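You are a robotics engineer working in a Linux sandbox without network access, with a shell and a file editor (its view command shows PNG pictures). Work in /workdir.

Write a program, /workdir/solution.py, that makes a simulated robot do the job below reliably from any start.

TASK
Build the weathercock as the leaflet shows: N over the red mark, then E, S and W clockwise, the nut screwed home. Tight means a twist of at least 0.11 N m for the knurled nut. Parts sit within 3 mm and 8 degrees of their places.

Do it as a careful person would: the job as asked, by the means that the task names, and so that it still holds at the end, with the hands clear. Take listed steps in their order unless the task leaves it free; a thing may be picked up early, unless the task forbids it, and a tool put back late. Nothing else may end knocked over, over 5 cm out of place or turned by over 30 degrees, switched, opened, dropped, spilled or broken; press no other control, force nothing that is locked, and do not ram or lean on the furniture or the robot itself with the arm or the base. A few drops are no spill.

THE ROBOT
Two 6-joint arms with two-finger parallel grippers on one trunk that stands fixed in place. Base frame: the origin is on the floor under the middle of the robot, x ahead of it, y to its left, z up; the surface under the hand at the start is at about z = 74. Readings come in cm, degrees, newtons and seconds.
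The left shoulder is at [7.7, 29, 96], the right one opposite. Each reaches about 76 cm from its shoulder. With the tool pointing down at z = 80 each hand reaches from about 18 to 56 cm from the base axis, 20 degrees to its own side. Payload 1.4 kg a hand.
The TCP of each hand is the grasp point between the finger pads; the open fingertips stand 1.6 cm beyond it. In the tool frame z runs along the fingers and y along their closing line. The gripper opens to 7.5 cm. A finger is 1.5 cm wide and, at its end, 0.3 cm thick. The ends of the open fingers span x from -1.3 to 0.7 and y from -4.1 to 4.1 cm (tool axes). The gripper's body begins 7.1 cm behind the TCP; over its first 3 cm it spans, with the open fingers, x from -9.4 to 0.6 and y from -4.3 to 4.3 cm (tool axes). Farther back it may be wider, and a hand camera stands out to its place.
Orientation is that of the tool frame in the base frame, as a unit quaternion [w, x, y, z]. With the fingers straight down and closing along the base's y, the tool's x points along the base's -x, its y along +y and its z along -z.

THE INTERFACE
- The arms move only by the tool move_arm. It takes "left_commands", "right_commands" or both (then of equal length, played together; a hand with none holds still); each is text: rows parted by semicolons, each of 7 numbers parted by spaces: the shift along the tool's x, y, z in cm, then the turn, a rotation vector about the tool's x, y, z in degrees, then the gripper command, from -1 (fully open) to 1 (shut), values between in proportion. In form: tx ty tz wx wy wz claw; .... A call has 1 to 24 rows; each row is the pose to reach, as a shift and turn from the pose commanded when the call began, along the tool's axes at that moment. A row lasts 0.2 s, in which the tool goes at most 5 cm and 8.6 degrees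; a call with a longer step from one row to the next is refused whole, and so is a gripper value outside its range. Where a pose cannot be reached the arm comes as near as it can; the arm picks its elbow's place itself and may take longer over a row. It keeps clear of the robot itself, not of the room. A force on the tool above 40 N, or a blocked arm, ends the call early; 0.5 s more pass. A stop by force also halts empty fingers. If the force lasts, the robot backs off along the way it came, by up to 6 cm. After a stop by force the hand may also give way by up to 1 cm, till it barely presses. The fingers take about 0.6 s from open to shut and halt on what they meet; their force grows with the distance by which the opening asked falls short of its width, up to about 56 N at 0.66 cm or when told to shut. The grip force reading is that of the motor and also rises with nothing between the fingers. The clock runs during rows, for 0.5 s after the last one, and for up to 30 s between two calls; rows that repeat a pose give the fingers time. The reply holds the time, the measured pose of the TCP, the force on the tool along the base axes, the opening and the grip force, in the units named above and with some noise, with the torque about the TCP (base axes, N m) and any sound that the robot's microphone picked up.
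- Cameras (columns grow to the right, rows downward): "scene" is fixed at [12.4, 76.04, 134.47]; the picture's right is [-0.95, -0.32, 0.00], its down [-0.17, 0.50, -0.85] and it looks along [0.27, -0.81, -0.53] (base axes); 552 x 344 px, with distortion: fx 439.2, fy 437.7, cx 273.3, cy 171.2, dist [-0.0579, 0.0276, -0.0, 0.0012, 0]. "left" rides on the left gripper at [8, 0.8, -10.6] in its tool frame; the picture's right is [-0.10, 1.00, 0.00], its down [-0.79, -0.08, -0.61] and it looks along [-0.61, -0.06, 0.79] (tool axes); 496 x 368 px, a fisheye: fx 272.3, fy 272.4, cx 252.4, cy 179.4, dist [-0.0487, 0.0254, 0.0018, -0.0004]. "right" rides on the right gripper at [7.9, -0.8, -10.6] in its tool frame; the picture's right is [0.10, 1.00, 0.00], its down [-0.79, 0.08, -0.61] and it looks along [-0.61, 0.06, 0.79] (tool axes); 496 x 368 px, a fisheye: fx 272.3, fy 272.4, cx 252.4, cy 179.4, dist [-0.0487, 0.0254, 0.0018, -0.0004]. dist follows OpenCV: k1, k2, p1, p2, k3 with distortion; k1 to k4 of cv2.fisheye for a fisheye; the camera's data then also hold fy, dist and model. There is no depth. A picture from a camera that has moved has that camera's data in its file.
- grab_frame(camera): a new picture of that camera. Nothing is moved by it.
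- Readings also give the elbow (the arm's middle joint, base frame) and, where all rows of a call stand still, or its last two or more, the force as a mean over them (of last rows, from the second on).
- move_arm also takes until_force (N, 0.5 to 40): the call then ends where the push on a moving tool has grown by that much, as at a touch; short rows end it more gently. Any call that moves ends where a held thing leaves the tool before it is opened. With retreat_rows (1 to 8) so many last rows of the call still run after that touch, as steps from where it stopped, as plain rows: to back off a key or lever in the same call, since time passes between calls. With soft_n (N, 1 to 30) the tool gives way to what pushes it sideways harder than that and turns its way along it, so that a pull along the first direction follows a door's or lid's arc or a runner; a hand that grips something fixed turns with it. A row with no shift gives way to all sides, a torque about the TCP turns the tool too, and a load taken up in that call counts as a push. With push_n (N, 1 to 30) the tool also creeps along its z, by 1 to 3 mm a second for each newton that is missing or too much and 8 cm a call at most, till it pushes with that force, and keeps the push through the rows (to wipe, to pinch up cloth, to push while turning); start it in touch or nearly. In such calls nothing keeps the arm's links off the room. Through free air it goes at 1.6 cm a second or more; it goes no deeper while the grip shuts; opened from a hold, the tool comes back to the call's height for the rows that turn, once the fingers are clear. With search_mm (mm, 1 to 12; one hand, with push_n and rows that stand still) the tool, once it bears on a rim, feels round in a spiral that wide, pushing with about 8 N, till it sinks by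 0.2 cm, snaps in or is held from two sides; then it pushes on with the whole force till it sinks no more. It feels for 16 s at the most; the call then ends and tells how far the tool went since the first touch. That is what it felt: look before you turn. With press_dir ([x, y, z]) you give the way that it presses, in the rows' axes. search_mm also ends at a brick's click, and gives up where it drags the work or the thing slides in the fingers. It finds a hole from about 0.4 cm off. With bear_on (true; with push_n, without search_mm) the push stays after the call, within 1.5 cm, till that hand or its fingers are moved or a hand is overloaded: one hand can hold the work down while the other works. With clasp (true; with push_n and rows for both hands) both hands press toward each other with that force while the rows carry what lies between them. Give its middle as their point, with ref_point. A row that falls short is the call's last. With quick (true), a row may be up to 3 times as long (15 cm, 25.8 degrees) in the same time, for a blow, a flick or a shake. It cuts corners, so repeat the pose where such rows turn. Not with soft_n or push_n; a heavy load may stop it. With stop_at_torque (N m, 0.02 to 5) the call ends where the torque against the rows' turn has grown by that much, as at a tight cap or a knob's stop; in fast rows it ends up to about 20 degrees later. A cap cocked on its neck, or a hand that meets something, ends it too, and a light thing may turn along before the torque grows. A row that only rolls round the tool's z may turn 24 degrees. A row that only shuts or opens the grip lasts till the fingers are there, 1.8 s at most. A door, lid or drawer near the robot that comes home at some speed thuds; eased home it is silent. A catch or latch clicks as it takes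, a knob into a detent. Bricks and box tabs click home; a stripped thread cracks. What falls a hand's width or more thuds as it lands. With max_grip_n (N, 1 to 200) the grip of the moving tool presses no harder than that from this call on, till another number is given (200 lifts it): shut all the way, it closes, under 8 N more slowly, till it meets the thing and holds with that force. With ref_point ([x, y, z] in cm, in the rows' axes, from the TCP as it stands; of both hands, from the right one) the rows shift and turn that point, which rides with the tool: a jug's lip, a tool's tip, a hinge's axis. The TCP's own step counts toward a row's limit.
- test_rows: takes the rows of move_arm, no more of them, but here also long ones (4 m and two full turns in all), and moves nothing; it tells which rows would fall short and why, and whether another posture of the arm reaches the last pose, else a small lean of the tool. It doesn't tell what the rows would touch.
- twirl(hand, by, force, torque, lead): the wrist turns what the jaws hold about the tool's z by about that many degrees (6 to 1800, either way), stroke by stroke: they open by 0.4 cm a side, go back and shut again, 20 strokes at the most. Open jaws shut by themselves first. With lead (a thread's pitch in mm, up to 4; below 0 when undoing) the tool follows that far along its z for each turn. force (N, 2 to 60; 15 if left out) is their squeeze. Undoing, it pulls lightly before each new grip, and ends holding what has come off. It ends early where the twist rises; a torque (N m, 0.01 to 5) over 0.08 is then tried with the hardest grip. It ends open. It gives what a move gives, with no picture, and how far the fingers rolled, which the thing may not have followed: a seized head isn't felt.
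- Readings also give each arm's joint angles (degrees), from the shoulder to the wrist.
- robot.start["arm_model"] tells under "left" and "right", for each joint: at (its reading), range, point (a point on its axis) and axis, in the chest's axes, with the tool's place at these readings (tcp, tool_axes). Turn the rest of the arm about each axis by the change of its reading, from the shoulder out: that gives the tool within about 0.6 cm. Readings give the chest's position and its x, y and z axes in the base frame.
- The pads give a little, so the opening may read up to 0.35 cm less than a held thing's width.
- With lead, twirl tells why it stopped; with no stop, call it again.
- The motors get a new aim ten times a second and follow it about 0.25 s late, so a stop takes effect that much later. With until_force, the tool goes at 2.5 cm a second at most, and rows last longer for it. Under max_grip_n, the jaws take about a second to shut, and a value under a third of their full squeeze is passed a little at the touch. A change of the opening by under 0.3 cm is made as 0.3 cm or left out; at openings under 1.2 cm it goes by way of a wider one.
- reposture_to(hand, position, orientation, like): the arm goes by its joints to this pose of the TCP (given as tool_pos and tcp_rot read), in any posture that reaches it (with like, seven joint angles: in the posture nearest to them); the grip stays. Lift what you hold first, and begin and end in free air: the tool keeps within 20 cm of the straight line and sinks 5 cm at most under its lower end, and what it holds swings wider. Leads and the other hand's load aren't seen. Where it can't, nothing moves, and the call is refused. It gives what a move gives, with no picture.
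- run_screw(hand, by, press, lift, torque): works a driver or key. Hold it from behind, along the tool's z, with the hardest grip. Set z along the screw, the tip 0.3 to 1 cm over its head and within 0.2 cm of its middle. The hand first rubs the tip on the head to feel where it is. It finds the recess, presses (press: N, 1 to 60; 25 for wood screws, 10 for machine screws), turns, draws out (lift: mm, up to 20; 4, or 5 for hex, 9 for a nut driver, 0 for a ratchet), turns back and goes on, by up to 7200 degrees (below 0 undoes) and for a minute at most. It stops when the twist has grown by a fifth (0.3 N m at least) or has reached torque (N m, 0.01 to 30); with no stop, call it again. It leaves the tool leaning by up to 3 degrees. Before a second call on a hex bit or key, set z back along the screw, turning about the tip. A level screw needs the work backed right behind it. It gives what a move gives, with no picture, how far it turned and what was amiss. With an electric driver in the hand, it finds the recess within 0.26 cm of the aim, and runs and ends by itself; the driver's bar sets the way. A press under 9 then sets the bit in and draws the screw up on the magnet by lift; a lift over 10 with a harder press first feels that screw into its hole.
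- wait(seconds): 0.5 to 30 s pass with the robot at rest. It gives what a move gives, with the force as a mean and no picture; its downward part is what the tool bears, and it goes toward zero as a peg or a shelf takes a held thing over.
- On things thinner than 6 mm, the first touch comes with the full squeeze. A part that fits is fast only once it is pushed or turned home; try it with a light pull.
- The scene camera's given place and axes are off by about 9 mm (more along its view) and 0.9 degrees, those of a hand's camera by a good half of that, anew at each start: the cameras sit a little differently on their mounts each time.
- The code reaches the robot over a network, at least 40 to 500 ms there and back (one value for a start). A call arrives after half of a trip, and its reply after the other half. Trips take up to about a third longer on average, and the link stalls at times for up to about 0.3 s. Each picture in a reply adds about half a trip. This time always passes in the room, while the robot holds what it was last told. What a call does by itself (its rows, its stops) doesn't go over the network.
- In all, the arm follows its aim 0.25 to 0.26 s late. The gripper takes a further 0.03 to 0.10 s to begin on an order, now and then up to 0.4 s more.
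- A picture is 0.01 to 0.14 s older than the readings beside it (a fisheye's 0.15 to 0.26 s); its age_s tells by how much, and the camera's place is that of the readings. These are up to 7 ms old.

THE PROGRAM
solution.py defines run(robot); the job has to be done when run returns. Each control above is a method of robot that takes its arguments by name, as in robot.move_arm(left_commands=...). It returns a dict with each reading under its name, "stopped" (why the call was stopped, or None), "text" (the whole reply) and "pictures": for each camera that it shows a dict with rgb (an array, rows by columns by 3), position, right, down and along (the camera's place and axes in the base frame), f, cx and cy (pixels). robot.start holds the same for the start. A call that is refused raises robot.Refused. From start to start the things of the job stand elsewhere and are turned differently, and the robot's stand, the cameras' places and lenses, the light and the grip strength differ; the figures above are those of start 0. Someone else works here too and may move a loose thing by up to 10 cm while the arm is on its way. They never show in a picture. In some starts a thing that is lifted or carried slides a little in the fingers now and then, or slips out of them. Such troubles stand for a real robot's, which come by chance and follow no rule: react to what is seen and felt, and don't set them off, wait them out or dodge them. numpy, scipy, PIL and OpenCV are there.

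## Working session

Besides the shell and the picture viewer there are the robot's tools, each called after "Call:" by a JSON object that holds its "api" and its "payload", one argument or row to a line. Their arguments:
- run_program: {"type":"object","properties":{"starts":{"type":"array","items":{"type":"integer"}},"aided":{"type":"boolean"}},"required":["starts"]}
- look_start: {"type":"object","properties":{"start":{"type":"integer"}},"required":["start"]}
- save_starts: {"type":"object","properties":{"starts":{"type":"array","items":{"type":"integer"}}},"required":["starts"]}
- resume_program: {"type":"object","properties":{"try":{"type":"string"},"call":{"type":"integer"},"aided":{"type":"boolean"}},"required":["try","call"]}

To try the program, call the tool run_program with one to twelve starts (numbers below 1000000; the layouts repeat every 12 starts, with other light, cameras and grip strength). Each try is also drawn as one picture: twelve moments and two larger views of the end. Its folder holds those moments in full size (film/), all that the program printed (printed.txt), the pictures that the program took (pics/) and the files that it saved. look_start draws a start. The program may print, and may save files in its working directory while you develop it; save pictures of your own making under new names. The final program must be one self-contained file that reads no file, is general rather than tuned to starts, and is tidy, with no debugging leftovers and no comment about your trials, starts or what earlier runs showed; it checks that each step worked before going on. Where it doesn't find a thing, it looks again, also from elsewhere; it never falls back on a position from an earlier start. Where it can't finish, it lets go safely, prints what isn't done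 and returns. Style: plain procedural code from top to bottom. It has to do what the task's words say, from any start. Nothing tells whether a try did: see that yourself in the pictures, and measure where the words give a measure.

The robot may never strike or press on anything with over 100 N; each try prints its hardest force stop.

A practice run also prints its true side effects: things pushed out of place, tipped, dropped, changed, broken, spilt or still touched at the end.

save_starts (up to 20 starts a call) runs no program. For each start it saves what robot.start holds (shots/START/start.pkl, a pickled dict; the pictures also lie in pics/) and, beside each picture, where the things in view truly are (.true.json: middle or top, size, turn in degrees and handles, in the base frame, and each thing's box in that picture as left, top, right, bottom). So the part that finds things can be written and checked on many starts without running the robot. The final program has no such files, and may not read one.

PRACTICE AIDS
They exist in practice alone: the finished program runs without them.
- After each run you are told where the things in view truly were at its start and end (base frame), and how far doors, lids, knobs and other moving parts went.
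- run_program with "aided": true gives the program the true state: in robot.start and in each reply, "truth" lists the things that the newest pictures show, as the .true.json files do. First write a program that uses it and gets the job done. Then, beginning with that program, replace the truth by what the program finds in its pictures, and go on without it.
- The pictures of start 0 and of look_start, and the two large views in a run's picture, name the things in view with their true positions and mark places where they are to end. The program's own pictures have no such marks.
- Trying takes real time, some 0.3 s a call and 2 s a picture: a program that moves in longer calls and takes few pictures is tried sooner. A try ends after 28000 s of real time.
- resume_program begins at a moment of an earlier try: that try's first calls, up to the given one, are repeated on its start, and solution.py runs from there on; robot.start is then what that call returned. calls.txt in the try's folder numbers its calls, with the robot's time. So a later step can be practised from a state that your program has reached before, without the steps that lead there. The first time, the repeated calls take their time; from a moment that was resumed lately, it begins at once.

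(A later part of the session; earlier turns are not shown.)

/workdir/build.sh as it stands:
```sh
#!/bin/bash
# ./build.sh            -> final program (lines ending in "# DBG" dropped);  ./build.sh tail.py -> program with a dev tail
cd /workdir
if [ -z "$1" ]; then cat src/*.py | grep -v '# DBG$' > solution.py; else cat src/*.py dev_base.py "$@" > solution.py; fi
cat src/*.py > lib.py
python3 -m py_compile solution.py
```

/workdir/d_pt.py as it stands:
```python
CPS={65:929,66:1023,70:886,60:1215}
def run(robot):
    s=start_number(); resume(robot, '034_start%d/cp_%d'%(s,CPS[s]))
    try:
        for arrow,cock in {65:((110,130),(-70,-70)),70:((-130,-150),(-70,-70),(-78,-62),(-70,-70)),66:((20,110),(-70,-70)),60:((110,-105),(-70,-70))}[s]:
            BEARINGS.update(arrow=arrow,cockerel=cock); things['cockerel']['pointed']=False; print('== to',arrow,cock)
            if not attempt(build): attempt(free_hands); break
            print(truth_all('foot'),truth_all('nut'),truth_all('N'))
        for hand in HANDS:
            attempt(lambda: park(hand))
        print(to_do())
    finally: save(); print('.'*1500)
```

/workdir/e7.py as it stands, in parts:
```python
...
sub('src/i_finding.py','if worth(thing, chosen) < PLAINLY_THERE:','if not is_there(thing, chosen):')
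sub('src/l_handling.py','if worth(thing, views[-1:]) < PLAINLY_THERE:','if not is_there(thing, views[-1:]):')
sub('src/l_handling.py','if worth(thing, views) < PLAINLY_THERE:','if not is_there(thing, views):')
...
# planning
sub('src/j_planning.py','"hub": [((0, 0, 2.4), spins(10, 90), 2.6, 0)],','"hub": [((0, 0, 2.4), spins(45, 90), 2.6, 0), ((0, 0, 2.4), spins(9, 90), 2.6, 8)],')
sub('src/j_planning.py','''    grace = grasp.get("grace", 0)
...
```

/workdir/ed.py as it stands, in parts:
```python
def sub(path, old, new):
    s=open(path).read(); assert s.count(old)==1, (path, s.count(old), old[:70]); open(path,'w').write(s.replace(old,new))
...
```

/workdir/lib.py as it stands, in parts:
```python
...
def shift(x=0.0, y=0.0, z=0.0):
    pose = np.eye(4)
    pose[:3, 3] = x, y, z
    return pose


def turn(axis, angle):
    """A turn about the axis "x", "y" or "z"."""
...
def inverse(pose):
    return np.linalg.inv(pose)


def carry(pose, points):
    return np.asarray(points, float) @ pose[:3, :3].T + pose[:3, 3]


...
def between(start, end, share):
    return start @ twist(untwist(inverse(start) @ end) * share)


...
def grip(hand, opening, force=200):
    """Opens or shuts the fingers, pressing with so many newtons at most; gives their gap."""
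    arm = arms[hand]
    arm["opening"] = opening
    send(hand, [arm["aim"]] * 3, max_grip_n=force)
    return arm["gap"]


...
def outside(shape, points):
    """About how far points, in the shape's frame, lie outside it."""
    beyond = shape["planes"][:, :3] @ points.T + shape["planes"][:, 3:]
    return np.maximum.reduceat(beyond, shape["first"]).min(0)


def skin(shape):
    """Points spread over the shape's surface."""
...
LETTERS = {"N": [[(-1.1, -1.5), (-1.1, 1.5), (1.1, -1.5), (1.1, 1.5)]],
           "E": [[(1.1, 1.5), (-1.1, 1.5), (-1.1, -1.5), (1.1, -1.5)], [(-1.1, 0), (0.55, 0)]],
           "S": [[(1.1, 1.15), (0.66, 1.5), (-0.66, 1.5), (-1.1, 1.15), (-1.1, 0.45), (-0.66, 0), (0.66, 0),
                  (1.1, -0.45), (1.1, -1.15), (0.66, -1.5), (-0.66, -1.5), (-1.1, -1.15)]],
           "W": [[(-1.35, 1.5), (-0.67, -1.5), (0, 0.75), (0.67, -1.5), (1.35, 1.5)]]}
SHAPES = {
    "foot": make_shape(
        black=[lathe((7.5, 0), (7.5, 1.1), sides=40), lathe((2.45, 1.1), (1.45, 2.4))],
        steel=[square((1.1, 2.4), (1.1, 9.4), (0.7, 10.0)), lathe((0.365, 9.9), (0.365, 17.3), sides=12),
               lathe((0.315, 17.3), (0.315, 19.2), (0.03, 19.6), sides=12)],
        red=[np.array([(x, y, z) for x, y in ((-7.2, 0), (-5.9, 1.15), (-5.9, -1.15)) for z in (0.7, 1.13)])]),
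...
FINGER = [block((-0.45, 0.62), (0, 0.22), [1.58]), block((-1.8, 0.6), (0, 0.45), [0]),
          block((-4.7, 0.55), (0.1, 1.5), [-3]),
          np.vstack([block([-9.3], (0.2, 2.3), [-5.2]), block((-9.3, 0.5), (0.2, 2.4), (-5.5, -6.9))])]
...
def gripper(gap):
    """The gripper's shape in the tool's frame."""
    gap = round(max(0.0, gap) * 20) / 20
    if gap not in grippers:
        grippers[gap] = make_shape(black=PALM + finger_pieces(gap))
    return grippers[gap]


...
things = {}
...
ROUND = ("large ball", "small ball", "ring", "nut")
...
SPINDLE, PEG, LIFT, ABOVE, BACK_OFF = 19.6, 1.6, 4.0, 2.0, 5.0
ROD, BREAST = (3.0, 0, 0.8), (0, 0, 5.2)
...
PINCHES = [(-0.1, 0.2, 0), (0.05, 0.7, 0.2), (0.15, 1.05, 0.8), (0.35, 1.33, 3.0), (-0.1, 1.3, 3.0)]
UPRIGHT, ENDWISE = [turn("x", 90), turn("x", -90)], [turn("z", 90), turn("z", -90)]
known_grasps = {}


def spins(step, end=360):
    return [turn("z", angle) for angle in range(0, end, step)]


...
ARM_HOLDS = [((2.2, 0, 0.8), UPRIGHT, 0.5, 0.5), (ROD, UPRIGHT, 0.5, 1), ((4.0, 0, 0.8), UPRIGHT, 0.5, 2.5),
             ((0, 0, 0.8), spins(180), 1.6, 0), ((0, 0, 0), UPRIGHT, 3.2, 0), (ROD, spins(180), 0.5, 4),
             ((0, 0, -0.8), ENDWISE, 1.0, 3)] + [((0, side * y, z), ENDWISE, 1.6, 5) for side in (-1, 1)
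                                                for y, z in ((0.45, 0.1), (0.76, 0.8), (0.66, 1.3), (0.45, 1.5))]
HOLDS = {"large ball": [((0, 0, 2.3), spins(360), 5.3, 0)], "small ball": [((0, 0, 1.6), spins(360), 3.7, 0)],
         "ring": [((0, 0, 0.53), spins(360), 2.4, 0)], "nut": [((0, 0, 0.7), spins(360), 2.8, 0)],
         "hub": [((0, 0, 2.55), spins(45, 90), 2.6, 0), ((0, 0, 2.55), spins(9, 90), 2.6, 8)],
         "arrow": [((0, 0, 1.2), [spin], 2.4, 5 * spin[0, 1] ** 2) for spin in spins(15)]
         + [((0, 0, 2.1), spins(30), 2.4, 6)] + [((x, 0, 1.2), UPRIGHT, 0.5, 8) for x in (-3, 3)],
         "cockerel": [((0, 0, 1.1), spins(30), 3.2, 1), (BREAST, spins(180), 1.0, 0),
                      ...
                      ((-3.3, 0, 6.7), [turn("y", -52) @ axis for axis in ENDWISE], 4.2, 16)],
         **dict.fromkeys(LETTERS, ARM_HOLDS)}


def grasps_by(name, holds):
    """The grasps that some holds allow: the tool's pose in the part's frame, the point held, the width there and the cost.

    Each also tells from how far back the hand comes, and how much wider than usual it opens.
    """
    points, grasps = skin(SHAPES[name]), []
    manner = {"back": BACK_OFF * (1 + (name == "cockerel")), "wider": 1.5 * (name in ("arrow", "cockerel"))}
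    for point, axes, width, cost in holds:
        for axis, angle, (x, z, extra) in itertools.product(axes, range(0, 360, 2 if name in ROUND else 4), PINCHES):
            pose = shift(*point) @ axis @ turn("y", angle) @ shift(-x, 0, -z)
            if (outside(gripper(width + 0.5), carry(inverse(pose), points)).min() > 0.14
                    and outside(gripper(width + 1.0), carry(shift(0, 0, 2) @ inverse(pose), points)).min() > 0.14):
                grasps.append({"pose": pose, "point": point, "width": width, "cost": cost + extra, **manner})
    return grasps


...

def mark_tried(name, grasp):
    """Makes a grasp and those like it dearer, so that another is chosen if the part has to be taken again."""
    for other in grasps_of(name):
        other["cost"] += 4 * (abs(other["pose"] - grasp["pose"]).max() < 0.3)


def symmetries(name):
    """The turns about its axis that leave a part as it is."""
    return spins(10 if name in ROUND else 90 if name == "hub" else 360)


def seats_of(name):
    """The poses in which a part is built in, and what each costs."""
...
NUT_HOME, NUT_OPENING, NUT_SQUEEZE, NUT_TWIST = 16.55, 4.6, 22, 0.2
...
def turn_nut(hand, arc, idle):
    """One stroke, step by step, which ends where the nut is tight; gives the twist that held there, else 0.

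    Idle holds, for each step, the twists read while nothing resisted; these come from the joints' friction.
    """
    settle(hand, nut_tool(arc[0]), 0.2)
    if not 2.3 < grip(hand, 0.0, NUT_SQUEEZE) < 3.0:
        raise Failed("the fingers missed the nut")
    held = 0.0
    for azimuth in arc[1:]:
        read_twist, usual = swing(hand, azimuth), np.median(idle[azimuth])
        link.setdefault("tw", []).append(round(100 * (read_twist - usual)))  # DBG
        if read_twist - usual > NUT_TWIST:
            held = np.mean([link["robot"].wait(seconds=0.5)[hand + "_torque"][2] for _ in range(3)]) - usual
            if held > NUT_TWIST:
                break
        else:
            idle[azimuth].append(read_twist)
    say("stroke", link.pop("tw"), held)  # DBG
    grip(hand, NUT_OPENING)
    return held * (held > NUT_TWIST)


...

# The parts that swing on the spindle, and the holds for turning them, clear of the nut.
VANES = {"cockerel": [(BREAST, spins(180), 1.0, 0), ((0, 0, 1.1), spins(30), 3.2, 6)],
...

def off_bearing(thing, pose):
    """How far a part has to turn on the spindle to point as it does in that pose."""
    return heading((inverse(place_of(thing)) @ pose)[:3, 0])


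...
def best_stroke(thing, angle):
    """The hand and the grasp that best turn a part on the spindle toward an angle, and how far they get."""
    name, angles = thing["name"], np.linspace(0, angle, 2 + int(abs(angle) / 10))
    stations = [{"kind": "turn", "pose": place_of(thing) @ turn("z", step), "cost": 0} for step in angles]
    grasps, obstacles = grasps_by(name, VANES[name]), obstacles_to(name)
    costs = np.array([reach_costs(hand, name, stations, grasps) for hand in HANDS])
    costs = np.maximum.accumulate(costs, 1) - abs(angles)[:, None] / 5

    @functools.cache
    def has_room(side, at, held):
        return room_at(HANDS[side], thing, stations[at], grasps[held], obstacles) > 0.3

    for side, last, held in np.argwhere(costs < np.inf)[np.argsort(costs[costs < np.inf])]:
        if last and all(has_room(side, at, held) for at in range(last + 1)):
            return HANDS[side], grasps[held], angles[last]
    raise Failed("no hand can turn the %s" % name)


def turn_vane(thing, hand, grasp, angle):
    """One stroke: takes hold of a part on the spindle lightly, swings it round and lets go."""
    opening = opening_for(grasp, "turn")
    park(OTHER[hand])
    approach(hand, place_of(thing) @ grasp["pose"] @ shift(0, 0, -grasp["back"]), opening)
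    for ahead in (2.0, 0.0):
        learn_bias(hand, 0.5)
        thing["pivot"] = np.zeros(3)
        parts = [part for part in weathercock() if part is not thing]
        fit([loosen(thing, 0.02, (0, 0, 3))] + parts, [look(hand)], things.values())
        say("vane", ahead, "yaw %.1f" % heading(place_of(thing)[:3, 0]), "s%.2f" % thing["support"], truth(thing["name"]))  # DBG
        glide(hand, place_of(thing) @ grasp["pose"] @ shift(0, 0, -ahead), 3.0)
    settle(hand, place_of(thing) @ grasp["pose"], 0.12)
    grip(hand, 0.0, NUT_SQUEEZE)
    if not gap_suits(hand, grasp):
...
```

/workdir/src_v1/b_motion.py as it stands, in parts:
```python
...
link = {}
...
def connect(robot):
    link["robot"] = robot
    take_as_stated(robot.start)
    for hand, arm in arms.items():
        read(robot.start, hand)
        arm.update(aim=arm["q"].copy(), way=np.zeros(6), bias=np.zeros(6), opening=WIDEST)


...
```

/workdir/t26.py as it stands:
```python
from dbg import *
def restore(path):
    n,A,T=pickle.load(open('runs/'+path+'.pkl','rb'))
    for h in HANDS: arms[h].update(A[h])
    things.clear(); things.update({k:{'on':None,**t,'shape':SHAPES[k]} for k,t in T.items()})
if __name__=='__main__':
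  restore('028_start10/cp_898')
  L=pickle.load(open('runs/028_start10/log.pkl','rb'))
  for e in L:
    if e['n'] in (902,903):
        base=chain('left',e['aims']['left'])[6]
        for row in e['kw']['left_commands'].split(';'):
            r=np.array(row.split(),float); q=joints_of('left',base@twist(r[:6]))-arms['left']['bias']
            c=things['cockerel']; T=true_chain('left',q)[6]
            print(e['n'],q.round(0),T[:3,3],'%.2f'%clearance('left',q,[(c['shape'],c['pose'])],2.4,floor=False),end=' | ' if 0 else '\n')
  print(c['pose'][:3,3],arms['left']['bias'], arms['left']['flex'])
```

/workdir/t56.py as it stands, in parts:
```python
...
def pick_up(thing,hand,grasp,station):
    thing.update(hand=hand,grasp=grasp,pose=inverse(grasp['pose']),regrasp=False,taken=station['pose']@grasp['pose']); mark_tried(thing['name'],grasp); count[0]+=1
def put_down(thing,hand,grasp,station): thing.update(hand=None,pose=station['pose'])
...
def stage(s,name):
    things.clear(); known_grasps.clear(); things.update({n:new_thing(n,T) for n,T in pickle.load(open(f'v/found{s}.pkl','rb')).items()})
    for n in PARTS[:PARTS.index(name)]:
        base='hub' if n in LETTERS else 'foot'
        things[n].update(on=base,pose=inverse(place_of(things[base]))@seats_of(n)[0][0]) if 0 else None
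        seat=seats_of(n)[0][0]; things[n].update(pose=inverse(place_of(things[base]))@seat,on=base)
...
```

```bash
cd /workdir && cat t16.py; ls runs/036_start65/pics | tail -8; ls runs/036_start65/film
```

```text
from dbg import *
import sys
V=load(f'runs/{sys.argv[1]}/views.pkl'); name=sys.argv[2]; idx=eval(sys.argv[3]); half=float(sys.argv[4]) if len(sys.argv)>4 else 7
off=eval(sys.argv[5]) if len(sys.argv)>5 else (0,0,0)
idx=[i if i<0 else next(k for k,v in enumerate(V) if v['n']>=i) for i in idx]
shots(V,idx,name,half=half,size=620,cols=min(3,len(idx)),names=[name]+sys.argv[6:],offset=off)
1197_right.json
1197_right.png
1200_right.json
1200_right.png
1202_right.json
1202_right.png
999_left.json
999_left.png
00_0s.png
01_56s.png
02_125s.png
03_212s.png
04_365s.png
05_605s.png
06_930s.png
07_1158s.png
08_1428s.png
09_1762s.png
10_2295s.png
11_2803s.png
```

```bash
cd /workdir && ls runs/036_start65/pics | wc -l; python - <<'EOF'
import cv2,numpy as np,glob,os
fs=sorted(glob.glob('/workdir/runs/036_start65/pics/*.png'),key=lambda f:int(os.path.basename(f).split('_')[0]))
print([os.path.basename(f) for f in fs[-6:]],[os.path.basename(f) for f in fs[:6]])
ims=[cv2.resize(cv2.imread(f),None,fx=1.6,fy=1.6,interpolation=cv2.INTER_CUBIC) for f in fs[-4:]]
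cv2.imwrite('/workdir/v/a.png',np.vstack([np.hstack(ims[:2]),np.hstack(ims[2:])]))
EOF
cat > t62.py <<'EOF'
from t26 import *
import lib
restore('036_start65/cp_1118')
t=things['arrow']; h,g,a=best_stroke(t,off_bearing(t,seats_of('arrow')[0][0])); print(h,a,g['point'],g['cost']); print(g['pose'])
for w in (0.5,1.0,1.6,2.3):
    pts=skin(SHAPES['arrow']); o=outside(gripper(w),carry(inverse(g['pose']),pts)); m=pts[:,0]<-5.3
    print(w,o.min(),pts[o.argmin()],o[m].min(),pts[m][o[m].argmin()])
print(carry(g['pose'],FINGER[1]),carry(g['pose'],FINGER[2]))
EOF
python t62.py
```

```text
68
['1179_left.png', '1181_left.png', '1192_left.png', '1197_right.png', '1200_right.png', '1202_right.png'] ['999_left.png', '1004_right.png', '1011_left.png', '1013_left.png', '1027_left.png', '1032_right.png']
left 119.37735401034573 (4.2, 0, 1.2) 0.2
[[ 0.37 -0.   -0.93  4.83]
 [-0.   -1.    0.   -0.  ]
 [-0.93  0.   -0.37  1.51]
 [ 0.    0.    0.    1.  ]]
0.5 -0.025000000000000133 [4.77 0.28 1.48] 7.942347765771961 [-5.43 -0.25  1.48]
1.0 0.22254465293212294 [4.77 0.28 1.48] 7.942347765771961 [-5.43 -0.25  1.48]
1.6 0.510049707597265 [ 4.44 -0.28  1.3 ] 7.942347765771961 [-5.43 -0.25  1.48]
2.3 0.8496945787540029 [ 4.11 -0.28  1.3 ] 7.942347765771961 [-5.43 -0.25  1.48]
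[[ 4.16  0.    3.18]
 [ 4.16 -0.45  3.18]
 [ 5.06 -0.    0.95]
 [ 5.06 -0.45  0.95]] [[ 5.85 -0.1   6.99]
 [ 5.85 -1.5   6.99]
 [ 7.82 -0.1   2.12]
 [ 7.82 -1.5   2.12]]
```

View /workdir/v/a.png

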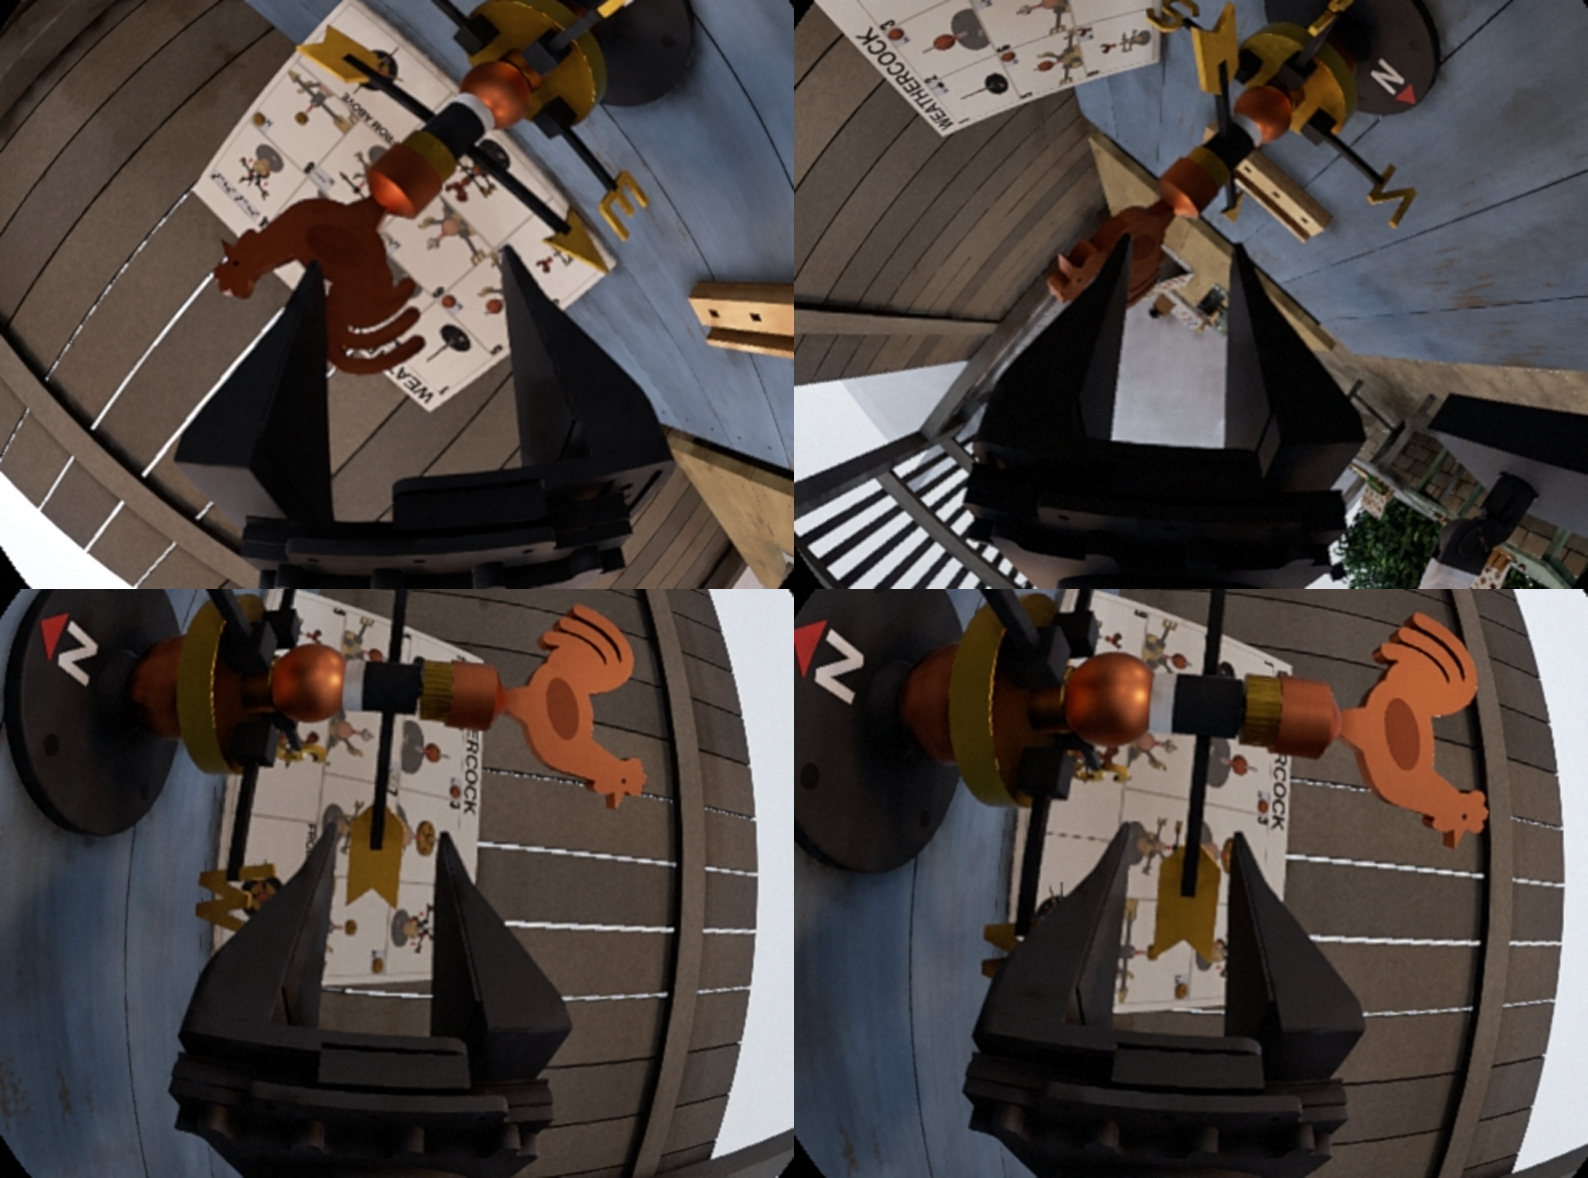

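```bash
cd /workdir && python - <<'EOF'
from ed import *
between('src/j_planning.py','def grasps_by(name, holds):','def symmetries','''@functools.cache
def grasps_of(name, turning=False):
    """The ways to hold a part: the tool's pose in its frame, the point held, the width there and the cost.

    Each also tells from how far back the hand comes, and how much wider than usual it opens.
    """
    points, grasps = skin(SHAPES[name]), []
    manner = {"back": BACK_OFF * (1 + (name == "cockerel")), "wider": 1.5 * (name in VANES)}
    for point, axes, width, cost in (VANES if turning else HOLDS)[name]:
        for axis, angle, (x, z, extra) in itertools.product(axes, range(0, 360, 2 if name in ROUND else 4), PINCHES):
            pose = shift(*point) @ axis @ turn("y", angle) @ shift(-x, 0, -z)
            if (outside(gripper(width + 0.5), carry(inverse(pose), points)).min() > 0.14
                    and outside(gripper(width + 1.0), carry(shift(0, 0, 2) @ inverse(pose), points)).min() > 0.14):
                grasps.append({"pose": pose, "point": point, "width": width, "cost": cost + extra, **manner})
    return grasps


def mark_tried(grasps, grasp):
    """Makes a grasp and those like it dearer, so that another is chosen if the part has to be taken again."""
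    for other in grasps:
        other["cost"] += 4 * (abs(other["pose"] - grasp["pose"]).max() < 0.3)


''')
sub('src/j_planning.py','known_grasps = {}\n','')
sub('src/j_planning.py','''         **dict.fromkeys(LETTERS, ARM_HOLDS)}
''','''         **dict.fromkeys(LETTERS, ARM_HOLDS)}
# The parts that swing freely on the spindle, and the holds for turning them there, clear of the nut.
VANES = {"cockerel": [(BREAST, spins(180), 1.0, 0), ((0, 0, 1.1), spins(30), 3.2, 6)],
         "arrow": [((x, 0, 1.2), spins(180), 0.5, 0) for x in (-4.2, 4.2)]
         + [((x, 0, 1.2), UPRIGHT, 0.5, 6) for x in (-3.3, 3.8)]}
''')
between('src/m_point.py','# The parts that swing','def off_bearing','')
sub('src/m_point.py','grasps_by(name, VANES[name])','grasps_of(name, turning=True)')
sub('src/m_point.py','''    grip(hand, 0.0, NUT_SQUEEZE)''','''    mark_tried(grasps_of(thing["name"], turning=True), grasp)
    grip(hand, 0.0, NUT_SQUEEZE)''')
sub('src/l_handling.py','mark_tried(name, grasp)','mark_tried(grasps_of(name), grasp)')
sub('t56.py','known_grasps.clear()','grasps_of.cache_clear()')
sub('t56.py',"mark_tried(thing['name'],grasp)","mark_tried(grasps_of(thing['name']),grasp)")
EOF
./build.sh d_pt.py; head -8 src/m_point.py
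cat > t62.py <<'EOF'
from t26 import *
import lib
restore('036_start65/cp_1118')
t=things['arrow']
for ang in (-178,178):
  h,g,a=best_stroke(t,ang); print(h,a,g['point'],g['cost']); print(g['pose'])
  pts=skin(SHAPES['arrow']); m=(pts[:,0]<-5.3)|(pts[:,0]>6.7)
  for dx in (0,-.4,-.9,.4):
    o=outside(gripper(1.0),carry(inverse(shift(dx)@g['pose']),pts)); print(dx,o[m].min(),pts[m][o[m].argmin()])
EOF
python t62.py; (timeout 550 python t61.py arrow 2 "range(6)" > v/c.txt 2>&1 & timeout 550 python t61.py arrow 2 "range(6,12)" > v/r.txt 2>&1; wait); cat v/c.txt v/r.txt | sed 's/ seat//g' | grep -E "FAILED|p-3.3|p3.8|Error"
```

```text
# ---------------------------------------------------------------- pointing the cockerel and the arrow

def off_bearing(thing, pose):
    """How far a part has to turn on the spindle to point as it does in that pose."""
    return heading((inverse(place_of(thing)) @ pose)[:3, 0])


def likeliest_turn(thing, views):
right -49.44444444444444 (-3.3, 0, 1.2) 6.8
[[ 0.94  0.    0.34 -3.8 ]
 [ 0.34  0.   -0.94  0.94]
 [-0.    1.    0.    1.2 ]
 [ 0.    0.    0.    1.  ]]
0 0.22273157131748206 [-5.43  0.28  0.93]
-0.4 0.21817383411306712 [-5.43  0.28  0.93]
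-0.9 0.05663085723172179 [-5.59 -0.2   0.7 ]
0.4 0.22499999999999987 [-5.43  0.28  0.93]
left 118.66666666666667 (4.2, 0, 1.2) 0.2
[[ 0.37 -0.   -0.93  4.83]
 [-0.   -1.    0.   -0.  ]
 [-0.93  0.   -0.37  1.51]
 [ 0.    0.    0.    1.  ]]
0 0.28350973064791724 [6.74 0.28 1.48]
-0.4 0.33262509723473277 [ 6.74 -0.25  1.48]
-0.9 0.39351929974986954 [ 6.8  -0.2   1.91]
0.4 0.2689865704215446 [ 6.74 -0.28  1.3 ]
L5 180 r t90 az30 p-3.3 c6.8 r21 e78 -38 | r t76 az70 p-4.2 c0.2 r31 e64 -76 | l t68 az-6 p-4.2 c0.2 r47 e110 -66 3s
L5 -70 r t76 az38 p4.2 c0.0 r37 e76 50 | r t90 az-6 p3.8 c6.0 r24 e68 20 0s
L9 180 r t90 az21 p-3.3 c6.0 r18 e91 -28 | r t68 az82 p-4.2 c0.2 r31 e61 -95 | l t68 az-12 p-4.2 c0.2 r39 e118 -57 2s
```

```bash
cd /workdir && python - <<'EOF'
from ed import *
sub('d_pt.py','65:((110,130),(-70,-70))','65:((104,-62),(-80,-70),(-70,-70),(-140,-70),(-70,-70))')
sub('src/b_motion.py','''    link["robot"] = robot
''','''    link.clear()
    link["robot"] = robot
''')
EOF
git diff --stat 2>/dev/null; grep -n "link\[" src/*.py | grep -v 'link\["robot"\]' ; sed -i '/^    link.clear()$/d' src/b_motion.py; ./build.sh d_pt.py
```

```text
src/h_calibration.py:225:    link["calibrated"] = True
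src/i_finding.py:183:    link["cands"] = found  # DBG
```

Call:
{"api": "resume_program", "payload": {
  "try": "034_start65",
  "call": 929,
  "aided": true
}}

```text
start 65: the program ran to its end; ended at 3587 s after 459 calls; force stops 0; side effects: none; picture: runs/037_start65/film.png
truly, at the start (base frame, cm): large copper ball middle [35.7, 14.5, 76.3], turned 57.0 degrees; compass hub middle [44.2, 33.2, 75.5], turned 142.0 degrees; north arm middle [43.1, 47.5, 74.6], turned -69.0 degrees; east arm middle [69.2, 32.5, 74.6], turned 175.0 degrees; south arm middle [75.1, 42.6, 74.6], turned -157.0 degrees; west arm middle [59.1, 31.3, 74.6], turned 71.0 degrees; small copper ball middle [35.8, 3.5, 75.6], turned -87.0 degrees; bearing ring middle [49.5, 0.5, 74.4], turned 151.0 degrees; wind arrow middle [48.1, -24.2, 75.2], turned -161.0 degrees; copper cockerel middle [62.5, -1.7, 79.1], turned -129.0 degrees; knurled nut middle [43.9, -3.0, 74.6], turned 65.0 degrees; weathercock foot middle [59.0, 16.0, 83.8], turned -90.0 degrees
truly, at the end (base frame, cm): large copper ball middle [58.9, 16.1, 78.7], turned -149.0 degrees; compass hub middle [58.9, 16.0, 82.5], turned 180.0 degrees; north arm middle [52.2, 16.1, 83.0], turned 180.0 degrees; east arm middle [59.0, 22.8, 83.0], turned 90.0 degrees; south arm middle [65.8, 16.0, 83.0], turned 0.0 degrees; west arm middle [58.9, 9.1, 83.1], turned -90.0 degrees; small copper ball middle [58.9, 16.0, 85.6], turned -13.0 degrees; bearing ring middle [59.0, 16.0, 87.6], turned 159.0 degrees; wind arrow middle [58.9, 16.0, 89.2], turned -70.0 degrees; copper cockerel middle [58.7, 16.6, 96.9], turned -70.0 degrees; knurled nut middle [58.9, 16.0, 91.2], turned 52.0 degrees
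.28 1.62 1.42 1.63 1.63 1.48 1.79 1.75 1.73 1.6  1.48 1.3  1.68 1.92 1.8  2.49] T[58.7, 16.6, 96.9] y-70 t0
  [1362] bearing arrow -0.8 yaw -88.5 s0.84 [ 2.51  2.09  0.06  0.15  0.    0.08  0.42 -0.22  0.56  1.84  0.97  0.04  0.13 -0.08  0.06  0.31 -0.13  0.78] T[58.9, 16.0, 89.2] y-87 t0
  [1366] vane 2.0 yaw -88.7 s0.83 T[58.9, 16.0, 89.2] y-87 t0
  [1368] vane 0.0 yaw -88.3 s0.82 T[58.9, 16.0, 89.2] y-87 t0
  [1372] swung 18.5246843617856 [-0.02 -0.04  0.22 -0.29 -0.05 -0.22] gap 0.53 T[58.9, 15.9, 89.2] y-69 t1
CHECKPOINT turned 1375 cpu 100 rss 120/127
  [1386] bearing cockerel -0.5 yaw -71.8 s0.65 [2.52 2.42 1.6  1.25 1.34 1.6  1.64 1.51 1.7  1.7  1.67 1.5  1.43 1.48 2.01 2.   2.   2.42] T[58.7, 16.6, 96.9] y-70 t0
  [1386] bearing arrow -0.7 yaw -70.8 s0.61 [ 2.15  0.41  0.03  0.67  0.59 -0.05 -0.21  0.87  0.63  1.32  0.53 -0.03  0.5   0.51 -0.08 -0.22  0.64  0.6 ] T[58.9, 16.0, 89.2] y-70 t0
T[58.9, 16.0, 83.8] y-90 t0 T[58.9, 16.0, 91.2] y52 t0 T[52.2, 16.1, 83.0] y180 t2
[]
.........................................................................................................................................................................................................................................................................................................................................................................................................................................................................................................................................................................................................................................................................................................................................................................................................................................................................................................................................................................................................................................................................................................................................................................................................................................................................................................................................................................................................................................................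...................................................................................................
```

```bash
cd /workdir; grep -v "^\.\.\." runs/037_start65/printed.txt | sed 's/  */ /g' | sed -E 's/\[ ?([0-9.]+) [^]]{40,}\]/[\1..]/' | cut -c1-200
```

```text
== to 104 -62
 [938] bearing cockerel -0.1 yaw -73.0 s0.67 [2.53..] T[58.7, 16.5, 96.9] y-71 t0
 [938] bearing arrow 0.2 yaw -75.4 s0.76 [2.4..] T[59.0, 16.0, 89.2] y-74 t0
 [944] vane 2.0 yaw -72.9 s0.82 T[58.7, 16.5, 96.9] y-71 t0
 [946] vane 0.0 yaw -73.1 s0.79 T[58.7, 16.5, 96.9] y-71 t0
 [952] swung 8.435409076006868 [-0.01 -0.01 0.11 0.29 -0.31 0.1 ] gap 0.99 T[58.7, 16.5, 96.9] y-63 t0
CHECKPOINT turned 955 cpu 11 rss 108/114
 [964] bearing cockerel 0.2 yaw -64.3 s0.67 [2.55..] T[58.7, 16.5, 96.9] y-63 t0
 [964] bearing arrow -2.4 yaw -75.4 s0.76 [2.43..] T[59.0, 16.0, 89.2] y-74 t0
 [970] vane 2.0 yaw -75.5 s0.65 T[59.0, 16.0, 89.2] y-74 t0
 [972] vane 0.0 yaw -75.4 s0.65 T[59.0, 16.0, 89.2] y-74 t0
 [981] swung 117.9174976921635 [-0.07 -0.09 -0.07 0.07 -0.28 0.13] gap 0.53 T[59.0, 16.0, 89.2] y44 t1
CHECKPOINT turned 984 cpu 16 rss 111/118
 [992] bearing cockerel 0.0 yaw -64.4 s0.69 [2.55..] T[58.7, 16.5, 96.9] y-63 t0
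 [992] bearing arrow 4.3 yaw 47.0 s0.63 [1.72..] T[59.0, 16.0, 89.2] y44 t1
 [997] vane 2.0 yaw 44.6 s0.33 T[59.0, 16.0, 89.2] y44 t1
 [999] vane 0.0 yaw 45.7 s0.30 T[59.0, 16.0, 89.2] y44 t1
 [1004] swung 45.258161838693994 [ 0.04 0.09 -0.1 0.02 0. -0.37] gap 0.53 T[58.9, 16.0, 89.2] y92 t1
CHECKPOINT turned 1007 cpu 20 rss 112/118
 [1017] bearing cockerel -0.3 yaw -64.8 s0.63 [2.47..] T[58.7, 16.5, 96.9] y-63 t0
 [1017] bearing arrow -0.2 yaw 90.4 s0.78 [2.26..] T[58.9, 16.0, 89.2] y92 t1
 [1021] vane 2.0 yaw 90.6 s0.62 T[58.9, 16.0, 89.2] y92 t1
 [1023] vane 0.0 yaw 91.1 s0.55 T[58.9, 16.0, 89.2] y92 t1
 [1027] swung 10.868546702017841 [ 0.02 0.04 0.22 0.01 -0.47 0.25] gap 0.55 T[58.9, 16.0, 89.2] y103 t1
CHECKPOINT turned 1030 cpu 26 rss 112/119
 [1041] bearing cockerel -0.6 yaw -64.5 s0.63 [2.46..] T[58.7, 16.5, 96.9] y-63 t0
 [1041] bearing arrow 0.3 yaw 102.5 s0.71 [2.11..] T[58.9, 15.9, 89.2] y104 t0
T[58.9, 16.0, 83.8] y-90 t0 T[58.9, 16.0, 91.2] y52 t0 T[52.2, 16.1, 83.0] y180 t2
== to -80 -70
 [1051] bearing cockerel -0.0 yaw -64.5 s0.70 [2.55..] T[58.7, 16.5, 96.9] y-63 t0
 [1051] bearing arrow -0.3 yaw 102.3 s0.72 [2.14..] T[58.9, 15.9, 89.2] y104 t0
 [1057] vane 2.0 yaw -64.3 s0.81 T[58.7, 16.5, 96.9] y-63 t0
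 [1059] vane 0.0 yaw -64.3 s0.81 T[58.7, 16.5, 96.9] y-63 t0
 [1067] swung -7.363125082622048 [ 0. -0.04 0.03 0.34 -0.02 0.08] gap 0.97 T[58.7, 16.5, 96.9] y-70 t0
CHECKPOINT turned 1070 cpu 33 rss 113/123
 [1079] bearing cockerel 0.3 yaw -71.3 s0.67 [2.5..] T[58.7, 16.5, 96.9] y-70 t0
 [1079] bearing arrow -0.3 yaw 102.1 s0.75 [2.01..] T[58.9, 15.9, 89.2] y104 t0
 [1085] vane 2.0 yaw 102.0 s0.80 T[58.9, 15.9, 89.2] y104 t0
 [1087] vane 0.0 yaw 102.1 s0.72 T[58.9, 15.9, 89.2] y104 t0
 [1097] swung 127.17124566427077 [ 0.03 -0.09 -0.1 0.18 0.18 -0.15] gap 0.55 T[59.0, 16.0, 89.2] y-130 t1
CHECKPOINT turned 1100 cpu 38 rss 113/123
 [1108] bearing cockerel -0.1 yaw -71.3 s0.68 [2.49..] T[58.7, 16.5, 96.9] y-70 t0
 [1108] bearing arrow -0.8 yaw -131.7 s0.70 [2.21..] T[59.0, 16.0, 89.2] y-130 t1
 [1111] vane 2.0 yaw -131.9 s0.61 T[59.0, 16.0, 89.2] y-130 t1
 [1113] vane 0.0 yaw -131.9 s0.61 T[59.0, 16.0, 89.2] y-130 t1
 [1121] swung 39.970775819659856 [-0.01 0.12 -0.03 0.03 -0.17 -0.29] gap 0.55 T[58.9, 16.0, 89.2] y-92 t0
CHECKPOINT turned 1124 cpu 42 rss 114/123
 [1134] bearing cockerel 0.2 yaw -71.5 s0.65 [2.48..] T[58.7, 16.5, 96.9] y-70 t0
 [1134] bearing arrow -1.0 yaw -93.2 s0.78 [2.38..] T[58.9, 16.0, 89.2] y-92 t0
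 [1137] vane 2.0 yaw -93.3 s0.43 T[58.9, 16.0, 89.2] y-92 t0
 [1139] vane 0.0 yaw -93.3 s0.37 T[58.9, 16.0, 89.2] y-92 t0
 [1147] swung 5.523382810729151 [-0.08 0.17 -0.08 0.06 -0.1 -0.23] gap 0.55 T[58.9, 16.0, 89.2] y-88 t1
CHECKPOINT turned 1150 cpu 47 rss 115/123
 [1161] bearing cockerel 0.4 yaw -71.0 s0.70 [2.56..] T[58.7, 16.5, 96.9] y-70 t0
 [1161] bearing arrow -0.9 yaw -88.9 s0.87 [2.48..] T[58.9, 16.0, 89.2] y-88 t1
 [1165] vane 2.0 yaw -88.9 s0.82 T[58.9, 16.0, 89.2] y-88 t1
 [1167] vane 0.0 yaw -89.4 s0.79 T[58.9, 16.0, 89.2] y-88 t1
 [1170] swung 6.9311794213040505 [ 0.01 0.02 0.24 -0.45 -0.15 -0.1 ] gap 0.55 T[58.9, 16.0, 89.2] y-81 t0
CHECKPOINT turned 1173 cpu 52 rss 116/123
 [1184] bearing cockerel -0.3 yaw -70.7 s0.69 [2.56..] T[58.7, 16.5, 96.9] y-70 t0
 [1184] bearing arrow 0.1 yaw -82.4 s0.87 [2.56..] T[58.9, 16.0, 89.2] y-81 t0
T[58.9, 16.0, 83.8] y-90 t0 T[58.9, 16.0, 91.2] y52 t0 T[52.2, 16.1, 83.0] y180 t2
== to -70 -70
 [1194] bearing cockerel -0.1 yaw -70.8 s0.71 [2.58..] T[58.7, 16.5, 96.9] y-70 t0
 [1194] bearing arrow -0.1 yaw -82.6 s0.89 [2.55..] T[58.9, 16.0, 89.2] y-81 t0
 [1199] vane 2.0 yaw -81.9 s0.59 T[58.9, 16.0, 89.2] y-81 t0
 [1201] vane 0.0 yaw -81.9 s0.79 T[58.9, 16.0, 89.2] y-81 t0
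 [1209] swung 5.6002504708690655 [-0.08 0.01 -0.04 -0.18 0.26 0.01] gap 0.55 T[58.9, 16.0, 89.2] y-74 t1
CHECKPOINT turned 1212 cpu 59 rss 116/124
 [1222] bearing cockerel -1.2 yaw -71.1 s0.65 [2.52..] T[58.7, 16.5, 96.9] y-70 t0
 [1222] bearing arrow 0.7 yaw -75.6 s0.87 [2.38..] T[58.9, 16.0, 89.2] y-74 t0
 [1227] vane 2.0 yaw -75.8 s0.76 T[58.9, 16.0, 89.2] y-74 t0
 [1229] vane 0.0 yaw -75.8 s0.72 T[58.9, 16.0, 89.2] y-74 t0
 [1233] swung 5.130416951262386 [-0.02 -0.03 0.08 -0.14 0.19 0.04] gap 0.55 T[59.0, 16.0, 89.2] y-69 t1
CHECKPOINT turned 1236 cpu 68 rss 117/124
 [1245] bearing cockerel -7.1 yaw -78.4 s0.66 [2.48..] T[58.8, 16.6, 96.9] y-77 t0
 [1245] bearing arrow 0.3 yaw -70.3 s0.74 [2.37..] T[59.0, 16.0, 89.2] y-69 t0
 [1249] vane 2.0 yaw -77.9 s0.76 T[58.8, 16.6, 96.9] y-77 t0
 [1251] vane 0.0 yaw -78.2 s0.71 T[58.8, 16.6, 96.9] y-77 t0
 [1259] swung 7.7428234572687336 [-0.01 0.19 0.21 0.28 -0.26 -0.12] gap 3.15 T[58.7, 16.6, 96.9] y-71 t0
CHECKPOINT turned 1262 cpu 73 rss 117/124
 [1272] bearing cockerel -0.7 yaw -71.3 s0.64 [2.51..] T[58.7, 16.6, 96.9] y-70 t0
 [1272] bearing arrow 0.6 yaw -70.0 s0.64 [2.23..] T[59.0, 16.0, 89.2] y-69 t0
T[58.9, 16.0, 83.8] y-90 t0 T[58.9, 16.0, 91.2] y52 t0 T[52.2, 16.1, 83.0] y180 t2
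== to -140 -70
 [1282] bearing cockerel -0.3 yaw -71.6 s0.65 [2.54..] T[58.7, 16.6, 96.9] y-70 t0
 [1282] bearing arrow 0.0 yaw -69.9 s0.64 [2.23..] T[59.0, 16.0, 89.2] y-69 t0
 [1286] vane 2.0 yaw -69.6 s0.89 T[59.0, 16.0, 89.2] y-69 t0
 [1288] vane 0.0 yaw -69.4 s0.88 T[59.0, 16.0, 89.2] y-69 t0
 [1293] swung -44.12026456192074 [ 0.01 -0.01 -0.01 0.41 -0.18 -0.36] gap 0.53 T[59.0, 16.0, 89.2] y-113 t2
CHECKPOINT turned 1296 cpu 81 rss 118/125
 [1307] bearing cockerel -1.7 yaw -71.9 s0.69 [2.5..] T[58.7, 16.6, 96.9] y-70 t0
 [1307] bearing arrow -0.6 yaw -114.4 s0.75 [2.32..] T[58.9, 16.0, 89.2] y-113 t1
 [1310] vane 2.0 yaw -114.5 s0.76 T[58.9, 16.0, 89.2] y-113 t1
 [1312] vane 0.0 yaw -114.6 s0.82 T[58.9, 16.0, 89.2] y-113 t1
 [1315] swung -24.632751802859058 [-0.02 -0.06 0.15 0.1 -0.23 -0.11] gap 0.55 T[59.0, 16.0, 89.2] y-138 t1
CHECKPOINT turned 1318 cpu 85 rss 119/126
 [1328] bearing cockerel 0.4 yaw -72.0 s0.66 [2.46..] T[58.7, 16.6, 96.9] y-70 t0
 [1328] bearing arrow -0.4 yaw -139.7 s0.68 [2.13..] T[58.9, 16.0, 89.2] y-138 t0
T[58.9, 16.0, 83.8] y-90 t0 T[58.9, 16.0, 91.2] y52 t0 T[52.2, 16.1, 83.0] y180 t2
== to -70 -70
 [1338] bearing cockerel 0.1 yaw -71.9 s0.69 [2.5..] T[58.7, 16.6, 96.9] y-70 t0
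 [1338] bearing arrow -0.0 yaw -139.7 s0.70 [2.19..] T[58.9, 16.0, 89.2] y-138 t0
 [1342] vane 2.0 yaw -140.2 s0.69 T[58.9, 16.0, 89.2] y-138 t0
 [1344] vane 0.0 yaw -140.1 s0.59 T[58.9, 16.0, 89.2] y-138 t0
 [1349] swung 52.63650499371825 [ 0.07 0.03 -0.1 0.22 -0.29 -0.21] gap 0.53 T[58.9, 16.0, 89.2] y-87 t0
CHECKPOINT turned 1352 cpu 94 rss 119/127
 [1362] bearing cockerel 0.6 yaw -71.7 s0.71 [2.59..] T[58.7, 16.6, 96.9] y-70 t0
 [1362] bearing arrow -0.8 yaw -88.5 s0.84 [2.51..] T[58.9, 16.0, 89.2] y-87 t0
 [1366] vane 2.0 yaw -88.7 s0.83 T[58.9, 16.0, 89.2] y-87 t0
 [1368] vane 0.0 yaw -88.3 s0.82 T[58.9, 16.0, 89.2] y-87 t0
 [1372] swung 18.5246843617856 [-0.02 -0.04 0.22 -0.29 -0.05 -0.22] gap 0.53 T[58.9, 15.9, 89.2] y-69 t1
CHECKPOINT turned 1375 cpu 100 rss 120/127
 [1386] bearing cockerel -0.5 yaw -71.8 s0.65 [2.52..] T[58.7, 16.6, 96.9] y-70 t0
 [1386] bearing arrow -0.7 yaw -70.8 s0.61 [2.15..] T[58.9, 16.0, 89.2] y-70 t0
T[58.9, 16.0, 83.8] y-90 t0 T[58.9, 16.0, 91.2] y52 t0 T[52.2, 16.1, 83.0] y180 t2
[]
```

```bash
cd /workdir && ./build.sh && python unused.py && grep -nE "say\(|checkpoint|truth|DBG|open\(|pickle" solution.py; sed -n '/^# -* pointing/,/^# -* the job/p' solution.py; sed -n '/^def to_do/,$p' solution.py; cp solution.py final_v2.py; rm -rf src_v2; cp -r src src_v2; md5sum solution.py
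```

```text
unused top-level: []
put_down 1793 unused: ['grasp']
insert 1954 unused: ['grasp']
max line 137
# ---------------------------------------------------------------- pointing the cockerel and the arrow

def off_bearing(thing, pose):
    """How far a part has to turn on the spindle to point as it does in that pose."""
    return heading((inverse(place_of(thing)) @ pose)[:3, 0])


def likeliest_turn(thing, views):
    """A copy of a part on the spindle, turned as suits the views best."""
    others, trials = [other for other in things.values() if other is not thing], []
    for k, spin in enumerate(spins(20)):
        guess = loosen({**thing, "pose": thing["pose"] @ spin}, 0.15, (0.5, 0.5, 8))
        fit([guess], views, others, (12, 6, 3), play=False)
        trials.append((worth(guess, views) - 0.1 * (k > 0), guess))
    return max(trials, key=lambda trial: trial[0])[1]


def find_bearings():
    """Looks which way the cockerel and the arrow point, from two sides or, if in doubt, from more."""
    views, vanes = [], [things[name] for name in VANES]
    for _ in range(3):
        for hand in HANDS:
            park(OTHER[hand])
            observe(hand, np.vstack([sample_points(vane) for vane in vanes]), [view["camera"][:3, 3] for view in views], [])
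            views.append(look(hand))
        guesses = [likeliest_turn(vane, views) for vane in vanes]
        if all(is_there(guess, views) for guess in guesses):
            for vane, guess in zip(vanes, guesses):
                vane["pose"] = vane["pose"] @ turn("z", off_bearing(vane, place_of(guess)))
            return
    raise Failed("the cockerel and the arrow are not both seen on the spindle")


def best_stroke(thing, angle):
    """The hand and the grasp that best turn a part on the spindle toward an angle, and how far they get."""
    name, angles = thing["name"], np.linspace(0, angle, 2 + int(abs(angle) / 10))
    stations = [{"kind": "turn", "pose": place_of(thing) @ turn("z", step), "cost": 0} for step in angles]
    grasps, obstacles = grasps_of(name, turning=True), obstacles_to(name)
    costs = np.array([reach_costs(hand, name, stations, grasps) for hand in HANDS])
    costs = np.maximum.accumulate(costs, 1) - abs(angles)[:, None] / 5

    @functools.cache
    def has_room(side, at, held):
        return room_at(HANDS[side], thing, stations[at], grasps[held], obstacles) > 0.3

    for side, last, held in np.argwhere(costs < np.inf)[np.argsort(costs[costs < np.inf])]:
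        if last and all(has_room(side, at, held) for at in range(last + 1)):
            return HANDS[side], grasps[held], angles[last]
    raise Failed("no hand can turn the %s" % name)


def turn_vane(thing, hand, grasp, angle):
    """One stroke: takes hold of a part on the spindle lightly, swings it round and lets go."""
    opening = opening_for(grasp, "turn")
    park(OTHER[hand])
    approach(hand, place_of(thing) @ grasp["pose"] @ shift(0, 0, -grasp["back"]), opening)
    for ahead in (2.0, 0.0):
        learn_bias(hand, 0.5)
        thing["pivot"] = np.zeros(3)
        parts = [part for part in weathercock() if part is not thing]
        fit([loosen(thing, 0.02, (0, 0, 3))] + parts, [look(hand)], things.values())
        glide(hand, place_of(thing) @ grasp["pose"] @ shift(0, 0, -ahead), 3.0)
    settle(hand, place_of(thing) @ grasp["pose"], 0.12)
    mark_tried(grasps_of(thing["name"], turning=True), grasp)
    grip(hand, 0.0, NUT_SQUEEZE)
    if not gap_suits(hand, grasp):
        raise Failed("the fingers missed the %s" % thing["name"])
    start, axis = tool(hand), place_of(thing)[:3, 3]
    try:
        follow(hand, [readings_for(hand, about(axis, turn("z", angle * share)) @ start)
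                      for share in eased(4 + math.ceil(abs(angle) / 3))])
    finally:
        thing["pose"] = thing["pose"] @ turn("z", heading((tool(hand) @ inverse(start))[:3, 0]))
    relax(hand)
    grip(hand, opening)
    glide(hand, tool(hand) @ shift(0, 0, -grasp["back"]), 4.0)


def point_vanes():
    """Turns the cockerel and the arrow on the spindle till they are seen to point as in the leaflet."""
    for _ in range(10):
        find_bearings()
        misses = [(things[name], off_bearing(things[name], seats_of(name)[0][0])) for name in VANES]
        misses = [(thing, angle) for thing, angle in misses if abs(angle) > 5]
        if not misses:
            things["cockerel"]["pointed"] = True
            return
        thing, angle = misses[0]
        turn_vane(thing, *best_stroke(thing, angle))
    raise Failed("the %s does not turn" % thing["name"])


# ---------------------------------------------------------------- the job
def to_do():
    """The steps of the leaflet that are still open."""
    steps = [name for name in PARTS if not things[name]["on"]]
    if not things["nut"].get("tight"):
        steps.insert(len(steps) - ("cockerel" in steps), "screwing")
    return steps + ["pointing"] * (not things["cockerel"].get("pointed"))


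def build():
    """Does the open steps in the leaflet's order, in which the four arms are one step."""
    while to_do():
        step = to_do()[0]
        if step == "screwing":
            screw_home()
        elif step == "pointing":
            point_vanes()
        else:
            for name in order_of_arms() if step in LETTERS else [step]:
                if name != PARTS[0]:
                    clear_site(name)
                bring(name)


def attempt(*actions):
    """Runs some actions in turn; tells whether they all worked."""
    try:
        for action in actions:
            action()
    except (Failed, ValueError) as trouble:
        print("Trouble: %s." % trouble)
        return False
    return True


def run(robot):
    connect(robot)
    for name in ["foot", "leaflet", "rack"] + PARTS:
        lose(name)
    for troubles in range(12):
        if attempt(lambda: take_stock(troubles > 0), build):
            break
        if not (attempt(free_hands) or attempt(free_hands)):
            break
    for hand in HANDS:
        attempt(lambda: park(hand))
    print("Not done: %s." % ", ".join(to_do()) if to_do() else "The weathercock is built.")
75dd040e076a19717bcdcd34458fd06a  solution.py
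```

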